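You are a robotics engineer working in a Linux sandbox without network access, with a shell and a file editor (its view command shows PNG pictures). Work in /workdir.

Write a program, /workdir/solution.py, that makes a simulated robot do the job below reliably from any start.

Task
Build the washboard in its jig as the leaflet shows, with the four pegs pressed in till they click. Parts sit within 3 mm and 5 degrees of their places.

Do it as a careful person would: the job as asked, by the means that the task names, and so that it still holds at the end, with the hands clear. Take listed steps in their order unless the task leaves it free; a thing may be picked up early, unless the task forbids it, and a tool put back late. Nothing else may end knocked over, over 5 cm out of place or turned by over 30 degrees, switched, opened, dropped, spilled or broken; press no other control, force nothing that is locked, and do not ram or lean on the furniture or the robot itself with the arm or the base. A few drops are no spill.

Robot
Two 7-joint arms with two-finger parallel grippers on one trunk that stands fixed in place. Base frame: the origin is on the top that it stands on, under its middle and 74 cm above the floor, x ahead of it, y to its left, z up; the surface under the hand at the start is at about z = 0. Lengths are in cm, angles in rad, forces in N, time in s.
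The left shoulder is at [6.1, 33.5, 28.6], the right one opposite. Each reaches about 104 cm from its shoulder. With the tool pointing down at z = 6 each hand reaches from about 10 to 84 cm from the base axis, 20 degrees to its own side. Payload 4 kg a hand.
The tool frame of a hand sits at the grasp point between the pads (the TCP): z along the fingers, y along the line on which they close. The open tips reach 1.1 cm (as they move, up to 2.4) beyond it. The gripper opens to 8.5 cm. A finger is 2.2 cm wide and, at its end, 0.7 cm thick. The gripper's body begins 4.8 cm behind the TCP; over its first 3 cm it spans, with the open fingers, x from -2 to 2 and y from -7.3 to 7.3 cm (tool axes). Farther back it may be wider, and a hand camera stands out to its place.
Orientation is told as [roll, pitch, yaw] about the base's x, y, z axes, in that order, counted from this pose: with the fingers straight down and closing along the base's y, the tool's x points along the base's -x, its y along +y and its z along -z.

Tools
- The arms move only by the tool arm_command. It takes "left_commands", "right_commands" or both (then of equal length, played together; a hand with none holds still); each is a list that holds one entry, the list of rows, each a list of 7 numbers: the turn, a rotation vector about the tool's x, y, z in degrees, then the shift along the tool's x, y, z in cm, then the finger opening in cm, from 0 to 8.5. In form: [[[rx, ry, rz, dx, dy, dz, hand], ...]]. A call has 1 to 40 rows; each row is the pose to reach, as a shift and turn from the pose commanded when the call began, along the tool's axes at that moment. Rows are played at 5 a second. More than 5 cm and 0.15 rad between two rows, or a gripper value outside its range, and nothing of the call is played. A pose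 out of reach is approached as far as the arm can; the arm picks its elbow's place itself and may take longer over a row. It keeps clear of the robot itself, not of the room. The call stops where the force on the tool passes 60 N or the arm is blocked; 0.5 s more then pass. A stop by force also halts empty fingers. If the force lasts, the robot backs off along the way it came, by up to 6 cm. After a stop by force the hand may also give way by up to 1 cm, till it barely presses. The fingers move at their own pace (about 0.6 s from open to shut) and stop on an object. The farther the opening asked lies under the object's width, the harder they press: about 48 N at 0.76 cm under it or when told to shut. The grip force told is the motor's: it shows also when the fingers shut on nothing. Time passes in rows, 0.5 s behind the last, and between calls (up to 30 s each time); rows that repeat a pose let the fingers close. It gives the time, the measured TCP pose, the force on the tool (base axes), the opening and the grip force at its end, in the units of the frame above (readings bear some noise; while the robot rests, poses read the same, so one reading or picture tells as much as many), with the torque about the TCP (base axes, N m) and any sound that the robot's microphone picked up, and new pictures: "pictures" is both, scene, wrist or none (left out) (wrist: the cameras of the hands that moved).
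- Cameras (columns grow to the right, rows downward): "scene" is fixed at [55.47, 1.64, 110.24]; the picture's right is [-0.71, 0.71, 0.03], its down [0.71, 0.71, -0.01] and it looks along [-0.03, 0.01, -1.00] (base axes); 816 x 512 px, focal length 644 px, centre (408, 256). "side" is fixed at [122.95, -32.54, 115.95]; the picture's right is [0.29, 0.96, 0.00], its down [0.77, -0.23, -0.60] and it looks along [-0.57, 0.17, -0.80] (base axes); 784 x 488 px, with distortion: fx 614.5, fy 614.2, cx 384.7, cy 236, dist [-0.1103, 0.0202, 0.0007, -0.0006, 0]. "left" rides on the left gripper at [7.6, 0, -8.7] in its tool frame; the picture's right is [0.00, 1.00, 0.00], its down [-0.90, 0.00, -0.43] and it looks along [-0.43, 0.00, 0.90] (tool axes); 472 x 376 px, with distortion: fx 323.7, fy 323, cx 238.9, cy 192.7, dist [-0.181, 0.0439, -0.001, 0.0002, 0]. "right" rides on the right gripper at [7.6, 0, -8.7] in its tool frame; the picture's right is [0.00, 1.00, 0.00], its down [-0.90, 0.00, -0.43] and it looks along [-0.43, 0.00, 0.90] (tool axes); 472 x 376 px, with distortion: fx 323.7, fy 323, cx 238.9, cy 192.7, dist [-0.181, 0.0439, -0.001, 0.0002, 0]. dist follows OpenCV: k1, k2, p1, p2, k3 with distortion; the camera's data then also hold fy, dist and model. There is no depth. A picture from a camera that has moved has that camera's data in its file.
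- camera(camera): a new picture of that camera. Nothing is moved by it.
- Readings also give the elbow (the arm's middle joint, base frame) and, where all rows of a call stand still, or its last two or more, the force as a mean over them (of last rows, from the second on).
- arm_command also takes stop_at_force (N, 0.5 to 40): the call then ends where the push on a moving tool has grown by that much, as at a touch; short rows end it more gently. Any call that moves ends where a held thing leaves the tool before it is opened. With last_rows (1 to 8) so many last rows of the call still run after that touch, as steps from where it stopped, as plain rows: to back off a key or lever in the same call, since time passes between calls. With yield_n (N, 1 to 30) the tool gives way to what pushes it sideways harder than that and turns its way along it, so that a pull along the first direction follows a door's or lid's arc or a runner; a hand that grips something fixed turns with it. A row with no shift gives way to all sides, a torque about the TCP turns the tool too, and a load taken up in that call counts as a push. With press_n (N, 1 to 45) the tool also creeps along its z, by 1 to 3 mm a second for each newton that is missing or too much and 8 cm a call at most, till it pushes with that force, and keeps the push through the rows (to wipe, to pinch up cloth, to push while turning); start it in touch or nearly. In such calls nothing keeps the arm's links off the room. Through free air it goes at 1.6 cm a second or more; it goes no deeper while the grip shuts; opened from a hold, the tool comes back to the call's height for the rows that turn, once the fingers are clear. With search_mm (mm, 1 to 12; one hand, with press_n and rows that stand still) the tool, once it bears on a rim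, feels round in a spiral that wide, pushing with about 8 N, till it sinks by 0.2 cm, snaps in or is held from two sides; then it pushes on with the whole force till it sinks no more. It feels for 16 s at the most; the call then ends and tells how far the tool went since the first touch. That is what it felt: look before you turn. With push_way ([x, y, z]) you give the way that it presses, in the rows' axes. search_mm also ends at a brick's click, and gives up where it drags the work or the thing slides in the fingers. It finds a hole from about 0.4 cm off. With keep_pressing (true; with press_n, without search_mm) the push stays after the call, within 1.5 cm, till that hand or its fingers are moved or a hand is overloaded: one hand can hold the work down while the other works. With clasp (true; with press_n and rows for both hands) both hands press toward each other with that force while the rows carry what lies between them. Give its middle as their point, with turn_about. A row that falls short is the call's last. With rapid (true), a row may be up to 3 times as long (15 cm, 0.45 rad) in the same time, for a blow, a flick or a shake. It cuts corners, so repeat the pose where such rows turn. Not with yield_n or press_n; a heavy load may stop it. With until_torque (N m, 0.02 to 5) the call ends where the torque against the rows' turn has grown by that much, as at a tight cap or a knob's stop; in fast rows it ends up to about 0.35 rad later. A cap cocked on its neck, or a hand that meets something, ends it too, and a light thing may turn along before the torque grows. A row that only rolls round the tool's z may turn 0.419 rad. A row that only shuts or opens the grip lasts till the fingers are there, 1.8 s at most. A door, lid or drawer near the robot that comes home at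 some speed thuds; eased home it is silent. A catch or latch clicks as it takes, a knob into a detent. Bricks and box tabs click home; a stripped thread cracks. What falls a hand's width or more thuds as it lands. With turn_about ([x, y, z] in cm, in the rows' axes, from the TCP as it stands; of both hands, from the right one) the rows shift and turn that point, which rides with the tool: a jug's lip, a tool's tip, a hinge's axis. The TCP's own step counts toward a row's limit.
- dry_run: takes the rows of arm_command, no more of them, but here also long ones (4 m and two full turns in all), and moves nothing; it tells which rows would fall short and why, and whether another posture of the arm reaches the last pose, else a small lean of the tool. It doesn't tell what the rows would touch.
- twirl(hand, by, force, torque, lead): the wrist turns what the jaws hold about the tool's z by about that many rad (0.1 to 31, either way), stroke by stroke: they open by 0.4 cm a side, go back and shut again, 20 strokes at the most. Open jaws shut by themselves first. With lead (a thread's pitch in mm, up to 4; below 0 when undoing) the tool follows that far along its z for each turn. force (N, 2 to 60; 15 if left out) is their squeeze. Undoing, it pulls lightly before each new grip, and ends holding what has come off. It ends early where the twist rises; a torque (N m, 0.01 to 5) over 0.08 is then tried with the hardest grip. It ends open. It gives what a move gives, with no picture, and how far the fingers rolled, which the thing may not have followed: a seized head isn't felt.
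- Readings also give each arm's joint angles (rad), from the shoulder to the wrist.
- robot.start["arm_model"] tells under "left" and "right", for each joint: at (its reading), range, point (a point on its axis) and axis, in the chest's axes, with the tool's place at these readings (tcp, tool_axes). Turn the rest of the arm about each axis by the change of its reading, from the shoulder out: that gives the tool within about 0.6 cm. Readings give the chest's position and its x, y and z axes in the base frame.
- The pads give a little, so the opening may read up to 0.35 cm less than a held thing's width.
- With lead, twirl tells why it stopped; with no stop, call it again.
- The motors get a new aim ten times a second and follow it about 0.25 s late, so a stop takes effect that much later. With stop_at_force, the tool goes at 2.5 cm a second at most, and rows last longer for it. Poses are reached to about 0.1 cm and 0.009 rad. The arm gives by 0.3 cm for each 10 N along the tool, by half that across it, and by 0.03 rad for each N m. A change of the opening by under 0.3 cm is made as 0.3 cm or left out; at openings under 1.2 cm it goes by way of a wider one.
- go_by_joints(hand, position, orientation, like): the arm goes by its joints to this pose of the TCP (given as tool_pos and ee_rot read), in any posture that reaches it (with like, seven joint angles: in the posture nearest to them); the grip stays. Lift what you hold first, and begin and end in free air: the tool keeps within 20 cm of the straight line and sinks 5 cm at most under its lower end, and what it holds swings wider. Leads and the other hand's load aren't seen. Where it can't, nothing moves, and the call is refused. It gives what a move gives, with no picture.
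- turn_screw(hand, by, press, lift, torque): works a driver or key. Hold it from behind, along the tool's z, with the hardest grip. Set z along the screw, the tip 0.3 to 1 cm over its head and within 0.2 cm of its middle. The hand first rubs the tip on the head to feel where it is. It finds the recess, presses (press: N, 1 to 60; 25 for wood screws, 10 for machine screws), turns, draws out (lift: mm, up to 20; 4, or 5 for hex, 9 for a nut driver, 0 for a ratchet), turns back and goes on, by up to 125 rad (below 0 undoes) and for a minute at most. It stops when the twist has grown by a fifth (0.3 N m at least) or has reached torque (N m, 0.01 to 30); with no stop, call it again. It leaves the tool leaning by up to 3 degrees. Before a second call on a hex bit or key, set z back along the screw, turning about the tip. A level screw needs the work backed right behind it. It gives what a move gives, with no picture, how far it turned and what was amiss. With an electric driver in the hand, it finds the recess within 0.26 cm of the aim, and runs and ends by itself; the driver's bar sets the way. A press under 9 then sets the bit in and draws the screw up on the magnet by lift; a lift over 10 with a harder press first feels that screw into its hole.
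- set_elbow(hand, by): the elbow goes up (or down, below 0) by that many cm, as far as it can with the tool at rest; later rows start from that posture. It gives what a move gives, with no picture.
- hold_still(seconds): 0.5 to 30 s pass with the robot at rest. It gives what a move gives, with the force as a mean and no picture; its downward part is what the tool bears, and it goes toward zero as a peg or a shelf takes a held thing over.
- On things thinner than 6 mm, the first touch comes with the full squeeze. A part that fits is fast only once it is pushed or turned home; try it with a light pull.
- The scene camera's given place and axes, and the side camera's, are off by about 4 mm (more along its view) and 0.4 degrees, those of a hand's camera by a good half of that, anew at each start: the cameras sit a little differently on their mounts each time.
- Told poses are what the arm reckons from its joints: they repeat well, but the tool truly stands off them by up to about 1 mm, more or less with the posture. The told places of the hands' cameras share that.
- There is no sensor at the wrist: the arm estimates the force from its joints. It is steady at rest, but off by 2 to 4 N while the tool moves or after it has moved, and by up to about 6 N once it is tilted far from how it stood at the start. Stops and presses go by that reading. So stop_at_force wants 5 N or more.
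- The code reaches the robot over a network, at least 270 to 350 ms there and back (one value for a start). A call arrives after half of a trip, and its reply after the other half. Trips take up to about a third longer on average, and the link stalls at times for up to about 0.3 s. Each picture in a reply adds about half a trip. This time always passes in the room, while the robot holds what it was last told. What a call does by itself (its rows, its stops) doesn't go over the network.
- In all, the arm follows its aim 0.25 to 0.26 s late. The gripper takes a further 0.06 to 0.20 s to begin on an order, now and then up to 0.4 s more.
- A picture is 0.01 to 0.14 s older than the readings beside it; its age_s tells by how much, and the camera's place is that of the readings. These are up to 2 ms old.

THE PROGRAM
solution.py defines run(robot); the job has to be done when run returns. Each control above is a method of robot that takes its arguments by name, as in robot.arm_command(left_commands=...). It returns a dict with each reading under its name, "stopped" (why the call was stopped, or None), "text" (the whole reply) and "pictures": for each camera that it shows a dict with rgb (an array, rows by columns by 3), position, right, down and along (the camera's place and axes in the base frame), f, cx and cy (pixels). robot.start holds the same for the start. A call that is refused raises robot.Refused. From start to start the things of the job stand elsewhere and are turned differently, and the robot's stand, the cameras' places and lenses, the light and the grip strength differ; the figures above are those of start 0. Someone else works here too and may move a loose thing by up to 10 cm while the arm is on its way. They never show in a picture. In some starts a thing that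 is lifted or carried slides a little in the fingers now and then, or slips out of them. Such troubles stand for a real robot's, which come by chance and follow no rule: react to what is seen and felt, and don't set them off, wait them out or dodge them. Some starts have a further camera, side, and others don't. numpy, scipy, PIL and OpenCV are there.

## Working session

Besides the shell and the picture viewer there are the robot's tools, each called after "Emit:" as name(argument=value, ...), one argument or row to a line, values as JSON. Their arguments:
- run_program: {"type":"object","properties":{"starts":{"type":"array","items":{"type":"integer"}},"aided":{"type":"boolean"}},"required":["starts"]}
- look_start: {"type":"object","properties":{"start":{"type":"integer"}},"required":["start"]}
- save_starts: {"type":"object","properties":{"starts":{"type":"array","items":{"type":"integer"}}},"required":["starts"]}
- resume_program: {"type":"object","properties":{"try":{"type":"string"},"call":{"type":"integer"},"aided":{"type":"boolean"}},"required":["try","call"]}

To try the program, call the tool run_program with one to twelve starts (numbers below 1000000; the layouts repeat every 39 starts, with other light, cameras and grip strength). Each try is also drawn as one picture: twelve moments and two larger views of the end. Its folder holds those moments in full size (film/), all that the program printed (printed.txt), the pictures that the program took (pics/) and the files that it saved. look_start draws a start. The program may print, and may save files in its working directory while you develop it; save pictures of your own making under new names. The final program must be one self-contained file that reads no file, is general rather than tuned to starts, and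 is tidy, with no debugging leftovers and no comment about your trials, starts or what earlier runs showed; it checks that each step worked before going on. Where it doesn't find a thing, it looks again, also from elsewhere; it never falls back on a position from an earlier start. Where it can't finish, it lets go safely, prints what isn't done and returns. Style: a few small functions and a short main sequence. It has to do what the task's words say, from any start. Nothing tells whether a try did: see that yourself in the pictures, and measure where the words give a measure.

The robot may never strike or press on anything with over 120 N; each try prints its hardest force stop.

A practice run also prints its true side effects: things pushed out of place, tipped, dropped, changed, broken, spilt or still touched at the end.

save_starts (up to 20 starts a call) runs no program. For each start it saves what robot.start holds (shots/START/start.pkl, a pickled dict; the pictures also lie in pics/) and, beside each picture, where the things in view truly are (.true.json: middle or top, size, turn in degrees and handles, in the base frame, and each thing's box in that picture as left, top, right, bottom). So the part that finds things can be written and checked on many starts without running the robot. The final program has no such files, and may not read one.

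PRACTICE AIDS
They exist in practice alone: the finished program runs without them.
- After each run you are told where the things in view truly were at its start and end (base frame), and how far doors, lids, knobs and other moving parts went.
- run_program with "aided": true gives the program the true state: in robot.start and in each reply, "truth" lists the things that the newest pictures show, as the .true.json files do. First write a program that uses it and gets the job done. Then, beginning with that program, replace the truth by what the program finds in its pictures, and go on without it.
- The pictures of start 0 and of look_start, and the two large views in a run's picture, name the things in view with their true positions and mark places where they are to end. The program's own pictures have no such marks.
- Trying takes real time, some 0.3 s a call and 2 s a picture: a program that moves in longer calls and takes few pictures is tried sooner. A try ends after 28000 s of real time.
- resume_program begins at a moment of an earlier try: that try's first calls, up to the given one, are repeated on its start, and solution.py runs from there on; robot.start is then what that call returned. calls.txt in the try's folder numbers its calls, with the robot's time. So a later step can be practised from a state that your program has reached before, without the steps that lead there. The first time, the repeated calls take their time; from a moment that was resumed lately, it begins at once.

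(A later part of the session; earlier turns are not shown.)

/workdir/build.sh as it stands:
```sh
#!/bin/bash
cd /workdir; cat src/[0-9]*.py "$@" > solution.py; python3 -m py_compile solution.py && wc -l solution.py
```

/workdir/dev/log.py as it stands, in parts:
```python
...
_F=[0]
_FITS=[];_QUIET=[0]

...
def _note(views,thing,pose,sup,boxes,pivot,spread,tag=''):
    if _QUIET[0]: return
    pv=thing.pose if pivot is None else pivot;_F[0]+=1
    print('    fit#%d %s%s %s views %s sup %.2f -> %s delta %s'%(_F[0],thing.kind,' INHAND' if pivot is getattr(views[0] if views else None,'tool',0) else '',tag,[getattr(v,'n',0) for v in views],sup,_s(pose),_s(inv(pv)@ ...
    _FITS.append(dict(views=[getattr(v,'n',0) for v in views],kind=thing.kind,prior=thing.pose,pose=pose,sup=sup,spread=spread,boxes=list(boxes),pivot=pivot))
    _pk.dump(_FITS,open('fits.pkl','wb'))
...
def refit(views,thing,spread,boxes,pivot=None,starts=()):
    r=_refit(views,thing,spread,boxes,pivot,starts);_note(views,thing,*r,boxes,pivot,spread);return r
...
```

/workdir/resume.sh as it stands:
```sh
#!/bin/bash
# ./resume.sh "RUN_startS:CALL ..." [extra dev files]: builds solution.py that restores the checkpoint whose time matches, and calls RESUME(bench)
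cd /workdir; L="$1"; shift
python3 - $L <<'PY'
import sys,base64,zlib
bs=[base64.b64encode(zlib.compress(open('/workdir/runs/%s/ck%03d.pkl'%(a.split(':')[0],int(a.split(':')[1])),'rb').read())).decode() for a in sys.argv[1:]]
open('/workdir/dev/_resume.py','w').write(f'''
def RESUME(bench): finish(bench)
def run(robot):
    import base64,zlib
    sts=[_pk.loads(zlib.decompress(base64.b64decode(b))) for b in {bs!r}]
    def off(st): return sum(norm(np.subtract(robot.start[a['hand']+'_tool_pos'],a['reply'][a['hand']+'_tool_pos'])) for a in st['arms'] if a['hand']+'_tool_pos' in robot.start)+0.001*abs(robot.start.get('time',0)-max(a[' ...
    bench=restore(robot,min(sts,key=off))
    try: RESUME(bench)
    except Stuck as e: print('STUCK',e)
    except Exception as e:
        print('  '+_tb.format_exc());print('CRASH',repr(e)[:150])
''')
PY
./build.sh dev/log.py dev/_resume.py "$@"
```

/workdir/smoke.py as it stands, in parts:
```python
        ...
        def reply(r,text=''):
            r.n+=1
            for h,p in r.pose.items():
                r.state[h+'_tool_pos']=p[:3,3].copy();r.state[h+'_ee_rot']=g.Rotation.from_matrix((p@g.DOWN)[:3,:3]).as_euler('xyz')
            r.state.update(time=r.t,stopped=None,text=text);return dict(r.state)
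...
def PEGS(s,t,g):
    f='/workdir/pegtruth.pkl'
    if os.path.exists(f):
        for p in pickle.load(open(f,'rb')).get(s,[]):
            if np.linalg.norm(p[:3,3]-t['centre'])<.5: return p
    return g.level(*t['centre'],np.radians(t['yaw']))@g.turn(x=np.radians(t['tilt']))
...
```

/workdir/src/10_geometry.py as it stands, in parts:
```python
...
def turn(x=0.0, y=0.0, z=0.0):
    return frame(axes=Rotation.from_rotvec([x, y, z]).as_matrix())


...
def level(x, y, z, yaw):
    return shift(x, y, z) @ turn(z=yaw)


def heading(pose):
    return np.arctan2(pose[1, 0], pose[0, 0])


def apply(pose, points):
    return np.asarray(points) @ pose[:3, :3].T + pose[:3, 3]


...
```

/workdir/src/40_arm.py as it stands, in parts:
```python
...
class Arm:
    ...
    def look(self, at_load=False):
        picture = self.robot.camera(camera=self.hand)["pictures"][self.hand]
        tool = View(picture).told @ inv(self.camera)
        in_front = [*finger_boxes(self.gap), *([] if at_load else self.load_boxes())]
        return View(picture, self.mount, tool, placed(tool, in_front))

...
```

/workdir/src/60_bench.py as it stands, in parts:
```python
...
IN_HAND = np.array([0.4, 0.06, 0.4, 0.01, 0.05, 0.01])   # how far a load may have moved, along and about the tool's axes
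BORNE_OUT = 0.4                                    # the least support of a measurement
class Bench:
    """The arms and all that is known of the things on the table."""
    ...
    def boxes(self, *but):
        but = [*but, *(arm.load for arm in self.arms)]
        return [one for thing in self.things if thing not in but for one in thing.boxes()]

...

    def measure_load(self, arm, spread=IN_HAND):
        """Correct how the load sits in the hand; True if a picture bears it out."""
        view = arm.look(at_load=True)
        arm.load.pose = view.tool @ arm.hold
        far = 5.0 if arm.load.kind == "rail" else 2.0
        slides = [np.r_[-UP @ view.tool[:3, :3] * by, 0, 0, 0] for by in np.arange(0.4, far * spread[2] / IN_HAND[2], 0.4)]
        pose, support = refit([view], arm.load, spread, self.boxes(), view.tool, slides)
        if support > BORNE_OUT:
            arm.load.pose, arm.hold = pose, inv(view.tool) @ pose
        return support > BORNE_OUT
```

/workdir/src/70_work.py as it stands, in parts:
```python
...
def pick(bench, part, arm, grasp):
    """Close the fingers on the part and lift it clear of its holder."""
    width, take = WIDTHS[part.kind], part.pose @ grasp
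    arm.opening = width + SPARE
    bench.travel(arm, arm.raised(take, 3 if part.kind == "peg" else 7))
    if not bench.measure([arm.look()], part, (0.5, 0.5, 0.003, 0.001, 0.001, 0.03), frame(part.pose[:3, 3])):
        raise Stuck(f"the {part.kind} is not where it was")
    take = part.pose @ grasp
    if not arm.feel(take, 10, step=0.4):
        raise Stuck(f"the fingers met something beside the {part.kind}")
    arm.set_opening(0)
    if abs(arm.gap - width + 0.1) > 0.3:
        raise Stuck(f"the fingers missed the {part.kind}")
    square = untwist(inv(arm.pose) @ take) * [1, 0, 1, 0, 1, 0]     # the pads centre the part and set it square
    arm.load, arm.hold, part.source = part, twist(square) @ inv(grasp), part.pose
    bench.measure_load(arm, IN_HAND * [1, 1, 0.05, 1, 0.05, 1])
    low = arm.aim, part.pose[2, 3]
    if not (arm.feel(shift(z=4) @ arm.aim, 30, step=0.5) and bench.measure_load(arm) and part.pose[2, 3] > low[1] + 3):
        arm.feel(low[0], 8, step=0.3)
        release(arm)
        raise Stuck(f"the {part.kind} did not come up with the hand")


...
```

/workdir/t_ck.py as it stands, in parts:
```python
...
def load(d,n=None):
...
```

View /workdir/v/a.png

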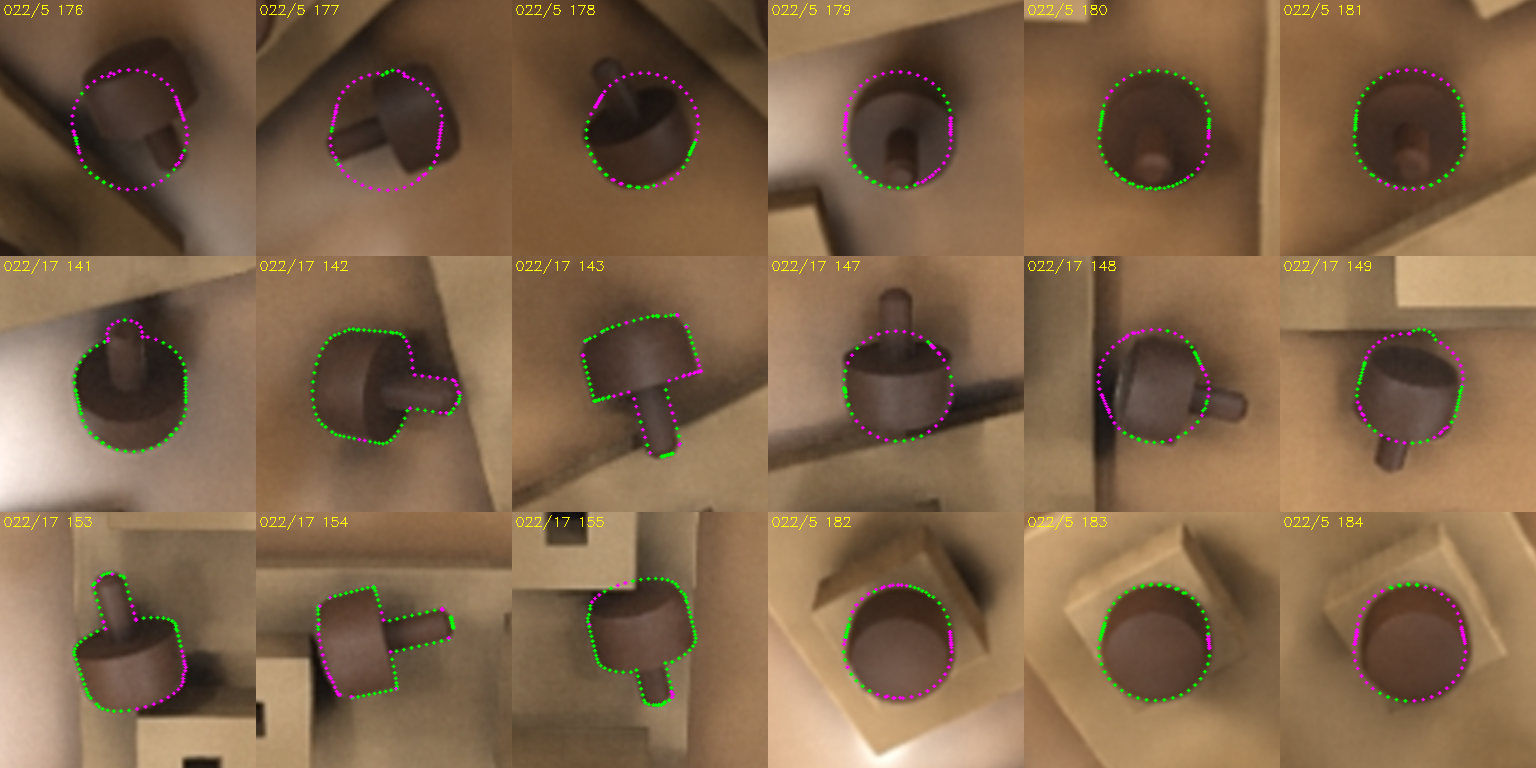

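```bash
cd /workdir && python3 - <<'E'
p='src/60_bench.py';s=open(p).read()
a=s.index('    def measure_load(');
s=s[:a]+'''    def measure_load(self, arm, freedom=1.0):
        """Correct how the load sits in the hand; True if a picture bears it out."""
        view = arm.look(at_load=True)
        arm.load.pose = view.tool @ arm.hold
        pivot = level(*apply(view.tool, (0, 0, 1.8)), heading(view.tool @ turn(z=np.pi / 2)) - np.pi / 2)
        spread = IN_HAND * freedom * [0.2 if arm.load.kind == "peg" else 1, 1, 1, 1, 1, 1]
        far = {"rail": 5.0, "peg": 0.5}.get(arm.load.kind, 2.0) * spread[2] / IN_HAND[2]
        slides = [(0, 0, -by, 0, 0, 0) for by in np.arange(0.4, far, 0.4)]
        pose, support = refit([view], arm.load, spread, self.boxes(), pivot, slides)
        if support > BORNE_OUT:
            arm.load.pose, arm.hold = pose, inv(view.tool) @ pose
        return support > BORNE_OUT


'''
open(p,'w').write(s)
p='src/70_work.py';s=open(p).read()
s=s.replace("bench.measure_load(arm, IN_HAND * [1, 1, 0.05, 1, 0.05, 1])","bench.measure_load(arm, (2, 1, 0.05, 1, 0.05, 1))")
open(p,'w').write(s)
p='dev/log.py';s=open(p).read()
s=s.replace("' INHAND' if pivot is getattr(views[0] if views else None,'tool',0) else ''","' INHAND' if _INH[0] else ''")
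s=s.replace("_FITS=[];_QUIET=[0]","""_FITS=[];_QUIET=[0];_INH=[0]
_ml=Bench.measure_load
def _logml(self,*a,**k):
    _INH[0]=1
    try: return _ml(self,*a,**k)
    finally: _INH[0]=0
Bench.measure_load=_logml""")
open(p,'w').write(s)
E
./resume.sh "022_start6:447" dev/probe3.py
```

```text
1517 solution.py
```

Emit:
resume_program(
  try="022_start6",
  call=447,
)

```text
start 6: the program ran to its end; ended at 1187 s after 149 calls; force stops 0; side effects: wb rail board is still touched; picture: runs/024_start6/film.png
truly, at the start (base frame, cm): washboard jig middle [45.2, -1.9, 1.0], turned 96.0 degrees; washboard leg middle [66.1, -2.9, 1.8], turned 94.0 degrees; washboard leg middle [59.5, -3.4, 1.8], turned 94.0 degrees; washboard rail middle [59.1, -36.2, 9.4], turned 90.0 degrees; washboard rail middle [52.7, -36.2, 9.4], turned 90.0 degrees; washboard rail middle [46.3, -36.2, 9.4], turned 90.0 degrees; washboard rail middle [39.9, -36.2, 9.4], turned 90.0 degrees; head board middle [51.9, 28.7, 7.3], turned 84.0 degrees; ribbed panel middle [43.7, 29.6, 7.3], turned 84.0 degrees; peg middle [59.1, -29.4, 2.2], turned 90.0 degrees; peg middle [52.7, -29.4, 2.2], turned 90.0 degrees; peg middle [46.3, -29.4, 2.2], turned 90.0 degrees; peg middle [39.9, -29.4, 2.2], turned 90.0 degrees; leg board middle [62.8, -3.1, 0.4], turned 94.0 degrees; rail board middle [49.5, -33.0, 1.5], turned 90.0 degrees; washboard leaflet middle [21.6, 3.9, 13.3], turned 79.0 degrees
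truly, at the end (base frame, cm): washboard jig middle [45.2, -1.9, 1.0], turned 96.0 degrees; washboard leg middle [45.3, -1.9, 17.0], turned 96.0 degrees; washboard leg middle [45.2, -1.9, 2.0], turned 96.0 degrees; washboard rail middle [46.8, -17.0, 9.5], turned 95.0 degrees; washboard rail middle [46.1, -9.8, 9.5], turned 96.0 degrees; washboard rail middle [45.5, -4.9, 9.5], turned -84.0 degrees; washboard rail middle [44.1, 8.6, 9.5], turned 96.0 degrees; head board middle [46.4, -13.5, 9.5], turned 95.0 degrees; ribbed panel middle [44.8, 1.8, 9.5], turned 96.0 degrees; peg middle [46.8, -17.0, 18.0], turned -150.0 degrees; peg middle [46.2, -9.8, 18.0], turned -174.0 degrees; peg middle [46.2, -29.6, 2.2], turned 91.0 degrees; peg middle [39.8, -29.7, 2.2], turned 91.0 degrees; rail board middle [49.4, -33.2, 1.5], turned 91.0 degrees; leg board middle [62.8, -3.1, 0.4], turned 94.0 degrees; panel board middle [47.7, 29.2, 1.6], turned 84.0 degrees
STUCK the fingers missed the peg
STUCK the fingers missed the peg
STUCK the right arm has no free way
```

```bash
cd /workdir; cat runs/024_start6/log.txt | sed 's/err\[[^]]*\]//; s/q3=.*q7=[-0-9.]*//' | cut -c1-270 | grep -v "^   TEXT" | head -110
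```

```text
== checkpoint 447 ['leg']
#### put_peg
  t835 r n23 [59.05 -29.12 9.34 | lean 0.2 0.2 yaw 90.0]  F[0.2, -0.2, -0.9] T[0.01, -0.02, 0.13] gap 8.52/0   
  t839 r n16 [58.90 -29.44 9.42 | lean 0.0 0.1 yaw 179.8]  F[1.2, -1.6, -1.7] T[0.24, 0.15, 0.01] gap 8.48/0   
  t844 r n16 [59.22 -29.70 9.48 | lean 0.1 -0.2 yaw -90.0]  F[0.1, -1.4, -2.7] T[0.19, -0.15, 0.07] gap 8.52/0   
    fit#1 peg  views [1, 2, 3] sup 0.85 -> [59.15 -29.42 2.20 | 0.0 0.0 -0.0] delta [-0.05 -0.02 -0.00 | 0.0 0.0 -0.0]
    PICK peg right slant 0 [59.15 -29.42 2.20 | 0.0 0.0 -0.0] [59.15 -29.42 4.45 | lean 0.0 0.0 yaw 90.0]
  t853 r n28 [59.15 -29.43 7.41 | lean 0.0 0.0 yaw 90.0]  F[-0.1, -1.3, -2.1] T[0.29, 0.06, 0.05] gap 3.12/0   
    fit#2 peg  views [4] sup 1.00 -> [59.15 -29.42 2.20 | 0.0 0.0 -0.0] delta [-0.00 -0.00 0.00 | 0.0 -0.0 -0.0]
  t856 r n8 [59.15 -29.40 4.45 | lean 0.0 0.0 yaw 90.0]  F[0.2, -1.3, -1.2] T[0.17, -0.06, 0.14] gap 3.12/0  {'stop_at_force': 10} 
  t858 r n3 [59.20 -29.41 4.57 | lean 0.0 0.0 yaw 90.0]  F[0.5, -1.1, 1.6] T[0.21, -0.15, 0.14] gap 1.88/48   
    fit#3 peg INHAND  views [5] sup 0.95 -> [59.14 -29.42 2.19 | -0.1 -0.2 -0.0] delta [0.04 -0.01 0.00 | -0.0 0.0 0.0]
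  t860 r n8 [59.08 -29.41 8.48 | lean 0.0 0.0 yaw 90.0]  F[-1.7, -1.5, -2.1] T[0.26, -0.09, -0.03] gap 1.88/48  {'stop_at_force': 30} 
    fit#4 peg INHAND  views [6] sup 1.00 -> [59.04 -29.42 6.08 | 0.3 -0.1 -0.0] delta [0.01 -0.00 -0.01 | -0.0 -0.3 -0.0]
  t866 r n22 [47.13 -21.04 24.52 | lean -0.1 -0.5 yaw -174.9]  F[-0.8, -0.5, -0.8] T[0.1, -0.3, 0.13] gap 1.88/48   
  t869 r n7 [46.38 -13.16 24.51 | lean 0.2 -0.2 yaw -174.9]  F[-0.7, -1.2, -1.0] T[0.14, -0.13, 0.03] gap 1.88/48   
    fit#5 hole  views [7, 8] sup 0.62 -> [46.82 -17.12 17.90 | 0.0 -0.0 95.2] delta [-0.02 -0.12 -0.00 | -0.0 -0.0 -0.0]
    fit#6 peg INHAND  views [9] sup 1.00 -> [46.30 -13.22 22.10 | 0.1 -0.2 95.0] delta [-0.00 -0.00 -0.00 | 0.0 -0.0 -0.0]
  t872 r n5 [46.85 -17.12 22.22 | lean 0.1 -0.3 yaw -175.0]  F[0.2, -1.6, -0.4] T[0.53, 0.03, 0.05] gap 1.88/48   
    fit#7 peg INHAND  views [10] sup 0.92 -> [46.82 -17.20 19.84 | -0.1 -0.3 95.0] delta [0.00 0.00 0.00 | 0.0 0.1 0.0]
  t874 r n3 [46.85 -17.11 21.72 | lean 0.1 -0.3 yaw -174.9]  F[-0.6, -1.8, -0.9] T[0.45, 0.05, 0.11] gap 1.88/48   
  t875 r n3 [46.83 -17.16 21.70 | lean -0.1 -0.2 yaw -174.7]  F[-0.6, -1.6, -1.3] T[0.26, -0.18, 0.18] gap 1.88/48   
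  t876 r n3 [46.82 -17.15 21.71 | lean -0.1 -0.2 yaw -174.7]  F[-0.4, -0.9, -1.9] T[0.28, -0.03, 0.25] gap 1.88/48   
  t878 r n3 [46.87 -17.12 21.73 | lean -0.1 -0.3 yaw -174.7]  F[-0.9, -0.3, -1.4] T[0.07, -0.06, 0.26] gap 1.88/48   
    settled miss [0.02 0.   0.   0.02 0.   0.  ] feet [ 46.85 -17.12  18.15  46.85 -17.12  18.15]
  t880 r n9 [46.94 -17.09 21.05 | lean -0.1 -0.4 yaw -174.7]  F[-0.7, -1.0, 2.8] T[0.03, -0.09, 0.29] gap 1.88/48  {'stop_at_force': 8} 
    fit#8 peg INHAND  views [11] sup 0.78 -> [46.91 -17.15 18.72 | -0.3 -0.2 95.3] delta [-0.00 0.00 0.09 | -0.0 -0.0 0.0]
    LOWER peg to 0.10 True heights [0.26]
  t882 r n2 [46.91 -17.05 20.84 | lean -0.1 -0.5 yaw -174.7]  F[0.1, -1.8, 5.3] T[0.05, -0.12, 0.25] gap 1.88/47  {'stop_at_force': 18} 
    fit#9 peg INHAND  views [12] sup 0.81 -> [46.89 -17.15 18.53 | -0.4 -0.3 95.3] delta [-0.01 -0.00 0.01 | -0.0 -0.0 -0.0]
    LOWER peg to 0.00 True heights [0.06]
  t885 r n3 [46.90 -17.07 20.84 | lean -0.1 -0.6 yaw -174.6]  F[-0.3, -1.1, -0.6] T[0.07, -0.13, 0.22] gap 3.12/0   
  t886 r n4 [46.84 -17.09 26.52 | lean -0.1 -0.6 yaw -174.6]  F[0.7, -1.0, -1.4] T[0.2, 0.12, 0.13] gap 3.12/0   
  t889 r n4 [46.87 -17.13 25.14 | lean -0.1 0.2 yaw -179.8]  F[-0.3, -0.7, -0.9] T[0.08, -0.12, 0.05] gap 0.00/36   
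  t890 r n2 [46.85 -17.12 23.11 | lean -0.1 0.2 yaw 179.7]  F[0.4, -1.7, -1.5] T[0.29, 0.03, 0.12] gap 0.00/35   
  t894 r n21 [46.97 -17.11 22.03 | lean -0.1 0.2 yaw 179.7]  F[-0.1, -0.6, -0.5] T[0.1, -0.09, 0.05] gap 0.00/36  {'stop_at_force': 6} stopped in row 13 (right hand): the force on the tool changed by as much as was asked; the commanded pose now lies on the row's line, a
  t898 r n15 [46.99 -17.12 21.98 | lean -0.0 -0.1 yaw 179.8]  F[-1.0, 0.1, 6.2] T[-0.07, -0.01, -0.03] gap 0.00/38  {'press_n': 6} 
  t902 r n15 [46.98 -17.13 21.76 | lean -0.0 -0.1 yaw 179.8]  F[-2.5, -1.1, 9.7] T[0.14, -0.17, 0.09] gap 0.00/38  {'press_n': 10} 
  t905 r n15 [47.03 -17.09 21.46 | lean -0.1 -0.3 yaw 179.8]  F[-1.0, -3.1, 16.4] T[0.41, 0.07, 0.16] gap 0.00/38  {'press_n': 15} heard: snap
  t909 r n15 [47.05 -17.09 21.46 | lean -0.0 -0.4 yaw 179.8]  F[-1.3, -2.4, 20.0] T[0.3, 0.11, 0.19] gap 0.00/39  {'press_n': 20} 
  t913 r n15 [47.13 -17.05 21.46 | lean -0.1 -0.6 yaw 179.8]  F[-0.4, -2.4, 24.5] T[0.09, 0.2, 0.2] gap 0.00/38  {'press_n': 26} 
  t917 r n15 [47.26 -17.01 21.44 | lean -0.0 -0.9 yaw 179.8]  F[-3.5, -3.7, 34.1] T[0.13, -0.13, 0.12] gap 0.00/38  {'press_n': 34} 
  t921 r n15 [47.34 -16.95 21.43 | lean -0.0 -1.2 yaw 179.9]  F[-3.2, -3.9, 44.8] T[-0.03, 0.26, 0.1] gap 0.00/38  {'press_n': 45} 
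  t923 r n4 [46.54 -17.31 24.62 | lean 0.2 1.1 yaw 179.9]  F[0.1, -1.2, -2.1] T[0.13, 0.05, 0.25] gap 0.00/36   
  t926 r n14 [46.77 -16.93 25.22 | lean -0.3 0.1 yaw 105.3]  F[-0.9, -1.1, -1.4] T[0.15, -0.06, 0.12] gap 8.48/0   
  t931 r n18 [46.64 -17.28 25.25 | lean -0.3 0.0 yaw -149.9]  F[-0.2, -0.6, -1.0] T[0.22, -0.01, 0.08] gap 8.48/0   
  t936 r n16 [47.02 -17.34 25.26 | lean 0.2 -0.1 yaw -59.9]  F[-1.2, -1.9, -0.3] T[0.28, -0.14, 0.18] gap 8.48/0   
    fit#10 peg  views [16, 17, 18] sup 0.82 -> [46.91 -17.08 17.99 | 0.0 0.0 95.2] delta [0.03 -0.09 -0.01 | 0.0 -0.0 -0.0]
== checkpoint 498 ['peg']
#### put_peg
  t948 r n38 [52.69 -29.15 9.45 | lean 0.2 0.1 yaw 90.0]  F[0.3, -0.9, -1.3] T[0.14, 0.05, 0.24] gap 8.48/0   
  t952 r n16 [52.54 -29.43 9.46 | lean -0.0 0.4 yaw -179.9]  F[0.7, -0.6, -1.1] T[0.16, 0.08, -0.06] gap 8.48/0   
  t957 r n16 [52.80 -29.68 9.43 | lean 0.1 -0.2 yaw -90.3]  F[0.1, -0.6, -1.8] T[0.09, 0.03, 0.05] gap 8.48/0   
    fit#11 peg  views [19, 20, 21] sup 0.97 -> [52.70 -29.41 2.20 | -0.0 -0.0 -0.0] delta [-0.10 -0.01 -0.00 | -0.0 -0.0 -0.0]
    PICK peg right slant 0 [52.70 -29.41 2.20 | -0.0 -0.0 -0.0] [52.70 -29.41 4.45 | lean -0.0 -0.0 yaw -165.0]
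  t963 r n14 [52.69 -29.40 7.44 | lean -0.1 -0.0 yaw -165.1]  F[-0.5, -0.6, -1.2] T[0.18, -0.14, 0.32] gap 3.08/0   
    fit#12 peg  views [22] sup 0.97 -> [52.72 -29.40 2.20 | 0.0 -0.0 0.0] delta [0.02 0.01 -0.00 | 0.0 0.0 0.0]
  t966 r n8 [52.71 -29.39 4.41 | lean -0.1 -0.0 yaw -165.0]  F[-0.6, -1.2, -1.1] T[0.17, -0.09, 0.0] gap 3.08/0  {'stop_at_force': 10} 
  t968 r n3 [52.77 -29.35 4.59 | lean -0.1 -0.1 yaw -165.0]  F[0.2, -0.7, 1.8] T[0.15, -0.04, 0.13] gap 1.88/48   
    fit#13 peg INHAND  views [23] sup 0.92 -> [52.73 -29.43 2.17 | -0.0 -0.2 -0.1] delta [-0.03 -0.01 -0.00 | -0.0 0.0 -0.0]
  t971 r n8 [52.73 -29.43 8.39 | lean -0.1 -0.0 yaw -165.0]  F[-0.2, -1.0, -3.0] T[0.03, -0.11, -0.07] gap 1.88/48  {'stop_at_force': 30} 
    fit#14 peg INHAND  views [24] sup 1.00 -> [52.65 -29.50 5.97 | -0.1 0.0 -0.1] delta [0.00 -0.01 0.00 | -0.0 -0.2 -0.0]
  t976 r n22 [42.26 -11.30 24.46 | lean 0.2 0.1 yaw -68.8]  F[-0.2, -2.2, -1.1] T[0.32, -0.15, 0.0] gap 1.88/48   
  t979 r n7 [49.77 -8.52 24.47 | lean 0.2 0.1 yaw -68.9]  F[-0.5, -1.9, -0.9] T[0.3, -0.18, -0.01] gap 1.88/48   
    fit#15 hole  views [25, 26] sup 1.00 -> [46.14 -9.83 17.90 | 0.0 -0.0 95.9] delta [0.11 -0.12 -0.00 | 0.0 -0.0 -0.0]
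    fit#16 peg INHAND  views [27] sup 0.98 -> [49.78 -8.59 22.03 | -0.2 -0.0 96.1] delta [0.00 0.00 -0.01 | -0.0 -0.1 0.0]
  t982 r n5 [46.08 -9.82 22.22 | lean 0.5 0.2 yaw -69.3]  F[-0.5, -1.6, -1.5] T[0.09, -0.18, 0.16] gap 1.88/48   
    fit#17 peg INHAND  views [28] sup 0.84 -> [46.11 -9.86 19.85 | 0.4 -0.4 95.6] delta [0.00 -0.00 0.00 | -0.0 0.3 -0.0]
  t984 r n3 [46.15 -9.80 21.75 | lean 0.1 -0.2 yaw -69.1]  F[-0.1, -0.7, -0.1] T[0.04, -0.1, 0.15] gap 1.88/48   
  t985 r n3 [46.14 -9.79 21.73 | lean 0.2 -0.2 yaw -69.1]  F[-0.4, -2.1, -2.6] T[0.31, -0.02, 0.07] gap 1.88/48   
    settled miss [ 0.02  0.01 -0.01  0.02  0.01 -0.01] feet [46.16 -9.82 18.13 46.16 -9.82 18.13]
  t988 r n9 [46.13 -9.79 21.23 | lean 0.1 -0.3 yaw -69.1]  F[0.4, -2.5, -0.7] T[0.27, 0.2, 0.04] gap 1.88/47  {'stop_at_force': 8} stopped in row 9 (right hand): the force on the tool changed by as much as was asked; the commanded pose now lies on the row's line, as far
    fit#18 peg INHAND  views [29] sup 0.89 -> [46.16 -9.84 18.86 | -0.1 -0.4 95.9] delta [-0.00 0.00 0.00 | 0.0 0.1 0.0]
    LOWER peg to 0.10 True heights [0.34]
  t990 r n2 [46.17 -9.70 21.23 | lean 0.2 -0.5 yaw -69.1]  F[0.0, -3.1, 5.8] T[0.24, 0.23, 0.04] gap 1.88/47  {'stop_at_force': 18} 
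    fit#19 peg INHAND  views [30] sup 0.87 -> [46.22 -9.77 18.82 | -0.2 -0.6 95.9] delta [-0.01 0.00 0.01 | 0.0 0.0 0.0]
    LOWER peg to 0.00 False heights [0.35]
  t992 r n3 [46.14 -9.76 21.86 | lean 0.2 0.3 yaw -69.1]  F[-0.6, -1.3, -2.6] T[0.19, 0.03, 0.11] gap 1.88/47   
  t993 r n3 [46.15 -9.79 21.78 | lean 0.2 0.2 yaw -69.2]  F[-0.3, -0.2, -1.8] T[0.06, -0.08, 0.2] gap 1.88/48   
  t995 r n3 [46.16 -9.81 21.74 | lean 0.2 0.3 yaw -69.1]  F[-0.3, -2.1, -1.3] T[0.42, -0.04, 0.15] gap 1.88/48   
    settled miss [0.01 0.01 0.01 0.01 0.01 0.01] feet [46.14 -9.82 18.15 46.14 -9.82 18.15]
  t997 r n9 [46.13 -9.79 21.24 | lean 0.3 0.1 yaw -69.1]  F[0.7, -0.9, 5.3] T[0.27, -0.08, 0.18] gap 1.88/48  {'stop_at_force': 8} 
    fit#20 peg INHAND  views [31] sup 0.90 -> [46.16 -9.86 18.87 | 0.4 -0.4 95.9] delta [-0.00 -0.00 0.00 | -0.0 0.1 -0.0]
    LOWER peg to 0.10 False heights [0.36]
  t999 r n3 [46.11 -9.80 21.92 | lean 0.2 0.2 yaw -69.1]  F[-0.2, -1.4, -1.9] T[0.29, -0.13, 0.12] gap 1.88/48   
  t1001 r n6 [42.39 -11.25 24.49 | lean -0.2 -0.0 yaw -69.6]  F[-0.4, -0.9, -0.2] T[0.18, -0.14, -0.05] gap 1.88/48   
  t1004 r n7 [49.88 -8.36 24.46 | lean -0.2 0.2 yaw -69.1]  F[-0.2, -1.4, -1.9] T[0.05, 0.06, 0.05] gap 1.88/48   
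    fit#21 hole  views [32, 33] sup 1.00 -> [46.17 -9.89 17.90 | 0.0 -0.0 95.9] delta [-0.06 -0.03 -0.00 | 0.0 0.0 -0.0]
    fit#22 peg INHAND  views [34] sup 1.00 -> [49.87 -8.44 22.05 | 0.2 0.1 95.9] delta [0.00 -0.00 -0.00 | -0.0 -0.0 -0.0]
  t1007 r n5 [46.13 -9.92 22.24 | lean 0.0 0.0 yaw -69.1]  F[-0.8, -1.6, -1.1] T[0.44, -0.33, 0.29] gap 1.88/48   
    fit#23 peg INHAND  views [35] sup 0.97 -> [46.18 -9.97 19.89 | -0.0 -0.2 95.9] delta [0.00 -0.00 -0.00 | 0.0 -0.2 -0.0]
  t1008 r n3 [46.22 -9.81 21.74 | lean 0.0 0.0 yaw -69.1]  F[-0.1, -2.2, -0.9] T[0.39, -0.1, 0.15] gap 1.88/48   
  t1010 r n3 [46.17 -9.85 21.75 | lean 0.0 -0.1 yaw -69.1]  F[-0.6, 0.4, -0.9] T[0.02, -0.11, 0.17] gap 1.88/48   
    settled miss [0.01 0.01 0.01 0.01 0.01 0.01] feet [46.18 -9.88 18.16 46.18 -9.88 18.16]
  t1013 r n9 [46.23 -9.79 21.25 | lean 0.1 -0.2 yaw -69.1]  F[0.1, -1.6, 6.3] T[0.32, 0.27, 0.13] gap 1.88/48  {'stop_at_force': 8} 
    fit#24 peg INHAND  views [36] sup 0.96 -> [46.27 -9.87 18.86 | -0.0 -0.4 95.9] delta [-0.00 0.00 0.00 | -0.0 0.1 0.0]
    LOWER peg to 0.10 False heights [0.37]
  t1014 r n3 [46.18 -9.86 21.90 | lean 0.0 -0.1 yaw -69.1]  F[-0.1, -0.6, -1.6] T[0.11, -0.05, 0.13] gap 1.88/48   
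  t1016 r n3 [46.17 -9.84 21.73 | lean 0.0 -0.1 yaw -69.1]  F[-0.6, -0.3, -2.2] T[-0.09, -0.06, 0.17] gap 1.88/47   
  t1017 r n3 [46.07 -9.84 21.78 | lean 0.0 -0.1 yaw -69.2]  F[-0.4, -1.3, -2.5] T[0.16, -0.05, 0.09] gap 1.88/48   
  t1019 r n3 [46.09 -9.84 21.73 | lean 0.0 -0.1 yaw -69.0]  F[0.5, 0.4, -0.5] T[-0.05, 0.2, 0.07] gap 1.88/48   
    settled miss [-0.02  0.   -0.   -0.02  0.   -0.  ] feet [46.1  -9.86 18.14 46.1  -9.86 18.14]
  t1022 r n9 [46.13 -9.77 21.25 | lean 0.0 -0.1 yaw -69.0]  F[0.0, -2.6, 0.7] T[0.31, -0.02, 0.13] gap 1.88/48  {'stop_at_force': 8} stopped in row 9 (right hand): the force on the tool changed by as much as was asked; the commanded pose now lies on the row's line, as f
    fit#25 peg INHAND  views [37] sup 0.85 -> [46.19 -9.86 18.87 | 0.2 -0.4 96.0] delta [-0.00 -0.00 0.01 | 0.0 0.1 -0.0]
    LOWER peg to 0.10 False heights [0.37]
  t1024 r n3 [46.06 -9.83 22.27 | lean 0.0 -0.1 yaw -69.0]  F[0.0, -1.1, -1.6] T[0.32, -0.11, 0.16] gap 1.88/48   
  t1025 r n3 [46.18 -9.94 21.73 | lean -0.1 0.1 yaw -69.1]  F[-0.1, -0.9, -1.5] T[0.13, 0.02, 0.08] gap 1.88/48   
  t1026 r n3 [46.11 -9.87 21.72 | lean -0.1 0.1 yaw -69.2]  F[1.1, -1.0, -1.3] T[0.05, 0.03, 0.2] gap 1.88/47   
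  t1028 r n3 [46.15 -9.87 21.74 | lean -0.1 -0.0 yaw -69.2]  F[-0.1, -1.9, -1.1] T[0.36, -0.03, 0.02] gap 1.88/48   
  t1029 r n3 [46.12 -9.87 21.71 | lean -0.4 0.2 yaw -69.1]  F[1.0, -1.3, -0.7] T[0.28, 0.15, 0.03] gap 1.88/48   
```

```bash
cd /workdir && cat runs/024_start6/log.txt | sed 's/err\[[^]]*\]//; s/q3=.*q7=[-0-9.]*//' | cut -c1-200 | grep -v "^   TEXT" | sed -n '111,$p' | grep -v " n3 \[.*gap 1.88" ; grep TEXT runs/024_start6/log.txt | sed -n 3p
```

```text
    settled miss [-0.01  0.01 -0.02 -0.01  0.01 -0.02] feet [46.11 -9.92 18.13 46.11 -9.92 18.13]
  t1032 r n9 [46.11 -9.89 21.22 | lean -0.3 -0.1 yaw -69.1]  F[-1.4, -1.2, 5.8] T[0.17, -0.24, 0.17] gap 1.88/48  {'stop_at_force': 8} 
    fit#26 peg INHAND  views [38] sup 0.90 -> [46.15 -9.93 18.83 | 0.1 -0.2 95.9] delta [-0.00 -0.00 -0.01 | -0.0 0.1 -0.0]
    LOWER peg to 0.10 True heights [0.34]
  t1034 r n2 [46.13 -9.83 20.99 | lean -0.3 -0.1 yaw -69.1]  F[-1.3, -1.1, 8.8] T[0.16, -0.15, 0.27] gap 1.88/48  {'stop_at_force': 18} 
    fit#27 peg INHAND  views [39] sup 0.87 -> [46.15 -9.90 18.61 | 0.1 -0.2 95.8] delta [-0.00 0.00 0.00 | -0.0 0.1 0.0]
    LOWER peg to 0.00 True heights [0.11]
  t1036 r n3 [46.12 -9.83 20.98 | lean -0.3 -0.1 yaw -69.1]  F[-0.8, -0.7, -0.1] T[0.2, -0.2, 0.24] gap 3.12/0   
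  t1038 r n4 [46.06 -9.93 26.53 | lean -0.3 -0.1 yaw -69.1]  F[0.6, -1.9, -1.8] T[0.4, -0.12, 0.11] gap 3.12/0   
  t1040 r n4 [46.17 -9.94 25.19 | lean -0.2 0.1 yaw -75.4]  F[-0.2, -0.4, -1.3] T[0.08, -0.04, 0.02] gap 0.00/34   
  t1042 r n2 [46.18 -9.92 23.19 | lean -0.3 0.1 yaw -75.3]  F[-1.8, 0.8, 0.2] T[-0.02, -0.3, 0.24] gap 0.00/34   
  t1046 r n21 [46.19 -9.86 22.08 | lean -0.0 0.2 yaw -74.9]  F[-0.1, -1.8, 0.0] T[0.22, -0.03, 0.25] gap 0.00/34  {'stop_at_force': 6} stopped in row 13 (right hand): the force on the tool changed by 
  t1050 r n15 [46.48 -9.67 21.46 | lean 0.2 -1.1 yaw -75.1]  F[-3.2, -6.2, 44.7] T[0.01, -0.12, 0.06] gap 0.00/38  {'press_n': 45} heard: snap
  t1053 r n15 [46.50 -9.66 21.46 | lean 0.3 -1.1 yaw -75.1]  F[-3.5, -5.4, 46.3] T[0.02, -0.14, 0.04] gap 0.00/39  {'press_n': 45} 
  t1055 r n4 [45.97 -10.03 24.81 | lean 0.1 1.3 yaw -74.9]  F[0.4, -1.7, -2.0] T[0.23, 0.01, 0.23] gap 0.00/34   
  t1062 r n26 [46.02 -9.79 25.20 | lean -0.2 -0.1 yaw 120.2]  F[-0.1, -1.0, -1.5] T[0.05, 0.25, 0.13] gap 8.48/0   
  t1067 r n16 [45.94 -10.08 25.20 | lean -0.2 -0.4 yaw -150.0]  F[-0.8, -0.9, -1.8] T[0.07, -0.09, 0.03] gap 8.48/0   
  t1071 r n16 [46.29 -10.10 25.22 | lean -0.1 0.1 yaw -60.0]  F[-0.3, -1.1, -2.1] T[0.27, -0.09, 0.15] gap 8.48/0   
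    fit#28 peg  views [43, 44, 45] sup 0.98 -> [46.23 -9.83 18.00 | 0.0 0.0 95.9] delta [0.05 -0.07 0.00 | 0.0 0.0 -0.0]
== checkpoint 575 ['peg']
#### put_peg
  t1098 r n40 [46.34 -29.12 9.42 | lean -0.0 -0.1 yaw 75.1]  F[-0.6, -1.0, -0.4] T[0.11, -0.08, 0.15] gap 8.48/0   
  t1103 r n16 [46.20 -29.44 9.48 | lean 0.0 0.0 yaw 164.8]  F[-0.4, -0.8, -1.1] T[0.17, -0.08, 0.24] gap 8.48/0   
  t1108 r n22 [46.60 -29.62 9.47 | lean 0.2 -0.1 yaw -60.0]  F[-0.4, -0.4, -1.2] T[0.02, -0.09, 0.11] gap 8.48/0   
    fit#29 peg  views [46, 47, 48] sup 0.79 -> [46.23 -29.43 2.20 | 0.0 0.0 -0.0] delta [-0.17 -0.03 -0.00 | 0.0 0.0 -0.0]
    PICK peg right slant 30 [46.23 -29.43 2.20 | 0.0 0.0 -0.0] [47.18 -29.43 4.44 | lean 0.0 30.0 yaw -180.0]
  t1130 r n24 [47.17 -29.40 7.45 | lean -0.2 30.2 yaw 179.9]  F[-0.4, 0.5, -2.1] T[-0.17, -0.16, 0.36] gap 3.08/0   
    fit#30 peg  views [49] sup 1.00 -> [46.36 -29.49 2.20 | 0.0 -0.0 -0.0] delta [0.12 -0.06 -0.00 | -0.0 -0.0 -0.0]
  t1133 r n8 [47.23 -29.49 4.37 | lean -0.3 30.2 yaw 180.0]  F[0.5, -0.2, -1.0] T[-0.1, -0.1, 0.34] gap 3.08/0  {'stop_at_force': 10} 
  t1135 r n3 [47.25 -29.48 4.41 | lean -0.1 30.2 yaw 180.0]  F[0.2, -0.3, -0.2] T[0.06, -0.19, 0.35] gap 2.40/48   
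STUCK the fingers missed the peg
== checkpoint 586 ['peg']
#### put_peg
  t1153 r n22 [46.32 -29.25 9.50 | lean -0.2 0.0 yaw 89.9]  F[0.7, -1.3, -1.3] T[0.19, 0.02, -0.03] gap 8.52/0   
  t1157 r n16 [46.06 -29.48 9.43 | lean 0.0 0.0 yaw -180.0]  F[0.2, -0.4, -1.8] T[-0.13, -0.1, 0.13] gap 8.52/0   
  t1162 r n20 [46.56 -29.69 9.48 | lean 0.4 -0.1 yaw -59.9]  F[-0.1, -1.0, -1.3] T[0.11, 0.0, 0.15] gap 8.52/0   
    fit#31 peg  views [50, 51, 52] sup 0.92 -> [46.24 -29.54 2.20 | 0.0 0.0 -0.0] delta [-0.12 -0.06 -0.00 | 0.0 0.0 -0.0]
    PICK peg right slant 30 [46.24 -29.54 2.20 | 0.0 0.0 -0.0] [47.19 -29.54 4.44 | lean 0.0 30.0 yaw 180.0]
  t1182 r n24 [47.14 -29.54 7.40 | lean -0.2 30.2 yaw 179.8]  F[0.1, -0.3, -1.8] T[-0.07, -0.08, 0.12] gap 3.08/0   
    fit#32 peg  views [53] sup 1.00 -> [46.31 -29.60 2.20 | 0.0 -0.0 -0.0] delta [0.08 -0.06 -0.00 | -0.0 -0.0 -0.0]
  t1185 r n8 [47.27 -29.60 4.41 | lean 0.2 29.9 yaw 179.9]  F[0.1, 1.0, -1.5] T[-0.03, 0.01, 0.46] gap 3.08/0  {'stop_at_force': 10} 
  t1187 r n3 [47.29 -29.60 4.45 | lean 0.2 29.8 yaw 179.9]  F[-0.1, 1.0, -1.0] T[-0.14, 0.0, 0.55] gap 2.40/48   
STUCK the fingers missed the peg
STUCK the right arm has no free way
   TEXT 21.46] | right_ee_rot: [0.002, 0.005, 3.138] | right_contact_force: [-1.0, -3.1, 16.4] | right_mean force: [-0.8, -2.35, 13.94] | right_ft_torque: [0.41, 0.07, 0.16] | right_finger_gap: 0.0 | right_grasp_force: 38.0 | right_joint angles: [-0.04, 0.469, -0.6, 1.655, 0.295, 1.105, -0.648] | right_elbow: [24.71, -34.4, 66.31] | right joints allow a turn about the tool's z of: [3.84, -4.538] | chest position: [-0.01, -0.01, 28.57] | chest axes: [[1.0, 0.0, 0.0003], [0.0, 1.0, -0.0001], [-0.0003, 0.0001, 1.0]] | heard: snap ['stopped', 'text', 'time', 'chest position', 'chest axes', 'heard', 'pictures']
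```

```bash
cd /workdir
for f in runs/022_start6 runs/022_start7 runs/022_start22 runs/022_start12; do echo "=== $f"; grep -n -B4 "left the tool\|turned in the hand\|did not come up" $f/log.txt | sed 's/err\[[^]]*\]//; s/q3=.*q7=[-0-9.]*//; s/ T\[[^]]*\]//' | cut -c1-175 | head -32; done
```

```text
=== runs/022_start6
38-  t131 l n3 [59.43 -3.39 3.46 | lean 0.1 0.2 yaw 94.2]  F[0.8, 0.7, -0.6] gap 3.20/48   
39-    fit#3 leg INHAND  views [14] sup 0.86 -> [59.35 -3.42 1.81 | -0.1 0.2 94.3] delta [-0.07 -0.00 0.00 | -0.0 -0.0 -0.0]
40-  t134 l n9 [59.41 -3.43 7.49 | lean 0.1 0.2 yaw 94.2]  F[1.9, 1.1, -2.8] gap 3.20/48  {'stop_at_force': 30} 
41-    fit#4 leg INHAND  views [15] sup 0.68 -> [59.36 -3.41 5.77 | 0.2 -0.1 94.3] delta [-0.01 0.00 0.04 | 0.0 -0.4 -0.0]
42:  t136 l n10 [55.89 -2.70 10.87 | lean -0.1 -0.0 yaw 94.7]  F[0.6, 0.2, 1.5] gap 0.00/38   stopped in row 4 (left hand): the held thing left the tool; the commanded pose is
=== runs/022_start7
224-  t415 l n3 [52.45 28.98 12.71 | lean 0.1 2.1 yaw 90.1]  F[1.4, 0.1, 0.7] gap 0.60/36   
225-    fit#54 head board INHAND  views [80] sup 0.82 -> [52.29 29.03 7.26 | 2.0 1.7 90.1] delta [-0.01 -0.01 -0.00 | -0.1 0.0 0.0]
226-  t418 l n8 [52.51 29.01 16.78 | lean 0.1 2.0 yaw 90.1]  F[0.4, -0.9, -3.1] gap 0.60/35  {'stop_at_force': 30} 
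227-    fit#55 head board INHAND  views [81] sup 1.00 -> [52.38 29.00 11.42 | 1.9 1.4 90.1] delta [0.05 0.00 -0.09 | 0.1 -0.1 -0.1]
228:  t420 l n24 [52.44 29.00 30.49 | lean 0.1 2.0 yaw 90.1]  F[0.3, -1.0, -0.1] gap 0.00/30   stopped in row 7 (left hand): the held thing left the tool; the commanded pose i
=== runs/022_start22
38-  t123 l n3 [60.67 -2.20 3.45 | lean 0.1 0.0 yaw -88.7]  F[-0.2, -0.3, -0.1] gap 3.20/46   
39-    fit#3 leg INHAND  views [14] sup 0.82 -> [60.63 -2.15 1.74 | 0.1 0.2 -88.9] delta [0.09 -0.00 0.00 | -0.0 -0.0 0.2]
40-  t126 l n8 [60.60 -2.15 7.45 | lean 0.1 0.0 yaw -88.7]  F[-0.7, -1.6, -2.0] gap 3.20/45  {'stop_at_force': 30} 
41-    fit#4 leg INHAND  views [15] sup 0.48 -> [60.59 -2.15 5.75 | 0.1 -0.0 -88.9] delta [-0.04 -0.00 -0.01 | -0.1 -0.1 -0.0]
42:  t132 l n30 [51.22 -2.91 10.75 | lean 0.0 0.0 yaw 112.2]  F[-1.1, -0.9, 0.4] gap 0.00/30   stopped in row 24 (left hand): the held thing left the tool; the commanded pose 
--
92-    fit#18 leg INHAND  views [30] sup 0.39 -> [50.84 -3.25 6.50 | 1.3 -3.1 114.2] delta [-0.00 -0.00 0.01 | -0.0 0.0 0.0]
93-  t238 l n14 [50.87 -3.28 4.09 | lean 2.7 -0.5 yaw 114.2]  F[-2.2, -0.2, -0.3] gap 3.20/46  {'stop_at_force': 8} 
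94-  t240 l n3 [50.87 -3.29 4.09 | lean 2.7 -0.5 yaw 114.2]  F[-2.2, -0.4, 0.8] gap 4.40/0   
95-  t242 l n4 [50.83 -3.26 10.15 | lean 2.6 -0.7 yaw 114.2]  F[-2.4, -0.7, -0.8] gap 4.40/0   
96:the leg did not come up with the hand
--
145-    fit#32 leg INHAND  views [45] sup 0.32 -> [50.82 -3.24 6.44 | 1.5 -3.0 114.2] delta [-0.00 -0.00 0.03 | -0.0 -0.1 0.0]
146-  t340 l n14 [50.86 -3.25 4.11 | lean 2.5 -0.5 yaw 114.0]  F[-0.6, 0.0, -0.5] gap 3.20/46  {'stop_at_force': 8} 
147-  t342 l n3 [50.87 -3.25 4.10 | lean 2.5 -0.5 yaw 114.2]  F[-0.8, 0.0, 0.7] gap 4.40/0   
148-  t343 l n4 [50.76 -3.29 10.08 | lean 2.5 -0.4 yaw 114.2]  F[0.4, 0.1, 0.8] gap 4.40/0   
149:the leg did not come up with the hand
--
310-    fit#76 rail INHAND  views [99] sup 0.80 -> [46.23 -36.17 9.59 | 0.0 -0.1 90.5] delta [0.10 0.01 3.84 | -0.0 -0.3 -0.1]
311-  t606 r n14 [46.31 -36.07 18.52 | lean -0.1 0.2 yaw 90.4]  F[-0.1, -1.6, 1.1] gap 1.40/46  {'stop_at_force': 8} stopped in row 3 (right hand): the force on the tool chang
312-  t608 r n3 [46.31 -36.06 18.52 | lean -0.1 0.2 yaw 90.4]  F[0.2, -1.7, 0.5] gap 3.60/0   
313-  t610 r n4 [46.29 -36.16 24.55 | lean -0.1 0.2 yaw 90.4]  F[-0.9, -2.0, 1.9] gap 3.60/0   
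314:the rail did not come up with the hand
=== runs/022_start12
118-    fit#25 leg  views [42, 43] sup 0.77 -> [45.90 -3.13 2.00 | -0.0 -0.0 89.6] delta [-0.04 0.02 0.00 | -0.0 0.0 -0.1]
119-    fit#26 rail INHAND  views [44] sup 0.87 -> [41.83 -11.13 16.35 | -0.0 0.2 89.5] delta [0.01 -0.00 -0.01 | -0.0 -0.0 0.0]
120-  t245 r n6 [45.87 -11.14 17.24 | lean -0.2 0.0 yaw 89.4]  F[0.6, -1.8, 0.4] gap 2.40/36   
121-    fit#27 rail INHAND  views [45] sup 0.37 -> [45.77 -11.19 12.22 | -0.1 -0.1 89.4] delta [-0.01 0.01 0.01 | -0.0 0.0 0.0]
122:the rail has turned in the hand
--
253-  t456 r n29 [42.00 7.41 21.50 | lean 0.5 -0.6 yaw -90.1]  F[0.3, -2.5, 0.9] gap 2.40/36   
254-  t458 r n7 [50.02 7.34 21.44 | lean 0.4 -0.6 yaw -90.1]  F[-1.9, -1.5, -0.1] gap 2.40/35   
255-    fit#64 leg  views [93, 94] sup 0.73 -> [46.05 -3.14 2.00 | -0.0 -0.0 89.9] delta [0.02 -0.03 0.00 | 0.0 -0.0 -0.0]
256-    fit#65 rail INHAND  views [95] sup 0.30 -> [50.12 7.27 16.41 | 0.2 0.0 -90.1] delta [0.03 -0.01 -0.05 | -0.1 -0.0 0.0]
257:the rail has turned in the hand
--
509-  t848 l n7 [42.03 11.33 32.67 | lean 3.8 -0.3 yaw 90.0]  F[0.7, -2.1, -1.3] gap 0.59/35   
510-    fit#120 rail  views [168, 169, 170, 171] sup 0.90 -> [45.98 -6.16 9.50 | -0.0 -0.0 89.9] delta [0.02 0.01 -0.00 | -0.0 -0.0 0.1]
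511-    fit#121 rail  views [168, 169, 170, 171] sup 0.93 -> [46.03 7.33 9.50 | -0.0 -0.0 90.3] delta [-0.01 -0.01 0.00 | -0.0 0.0 0.0]
512-    fit#122 ribbed panel INHAND  views [172] sup 0.33 -> [42.05 9.86 27.32 | -6.2 5.9 90.2] delta [0.88 0.02 -0.03 | 0.0 8.0 -0.3]
513:the ribbed panel has turned in the hand
```

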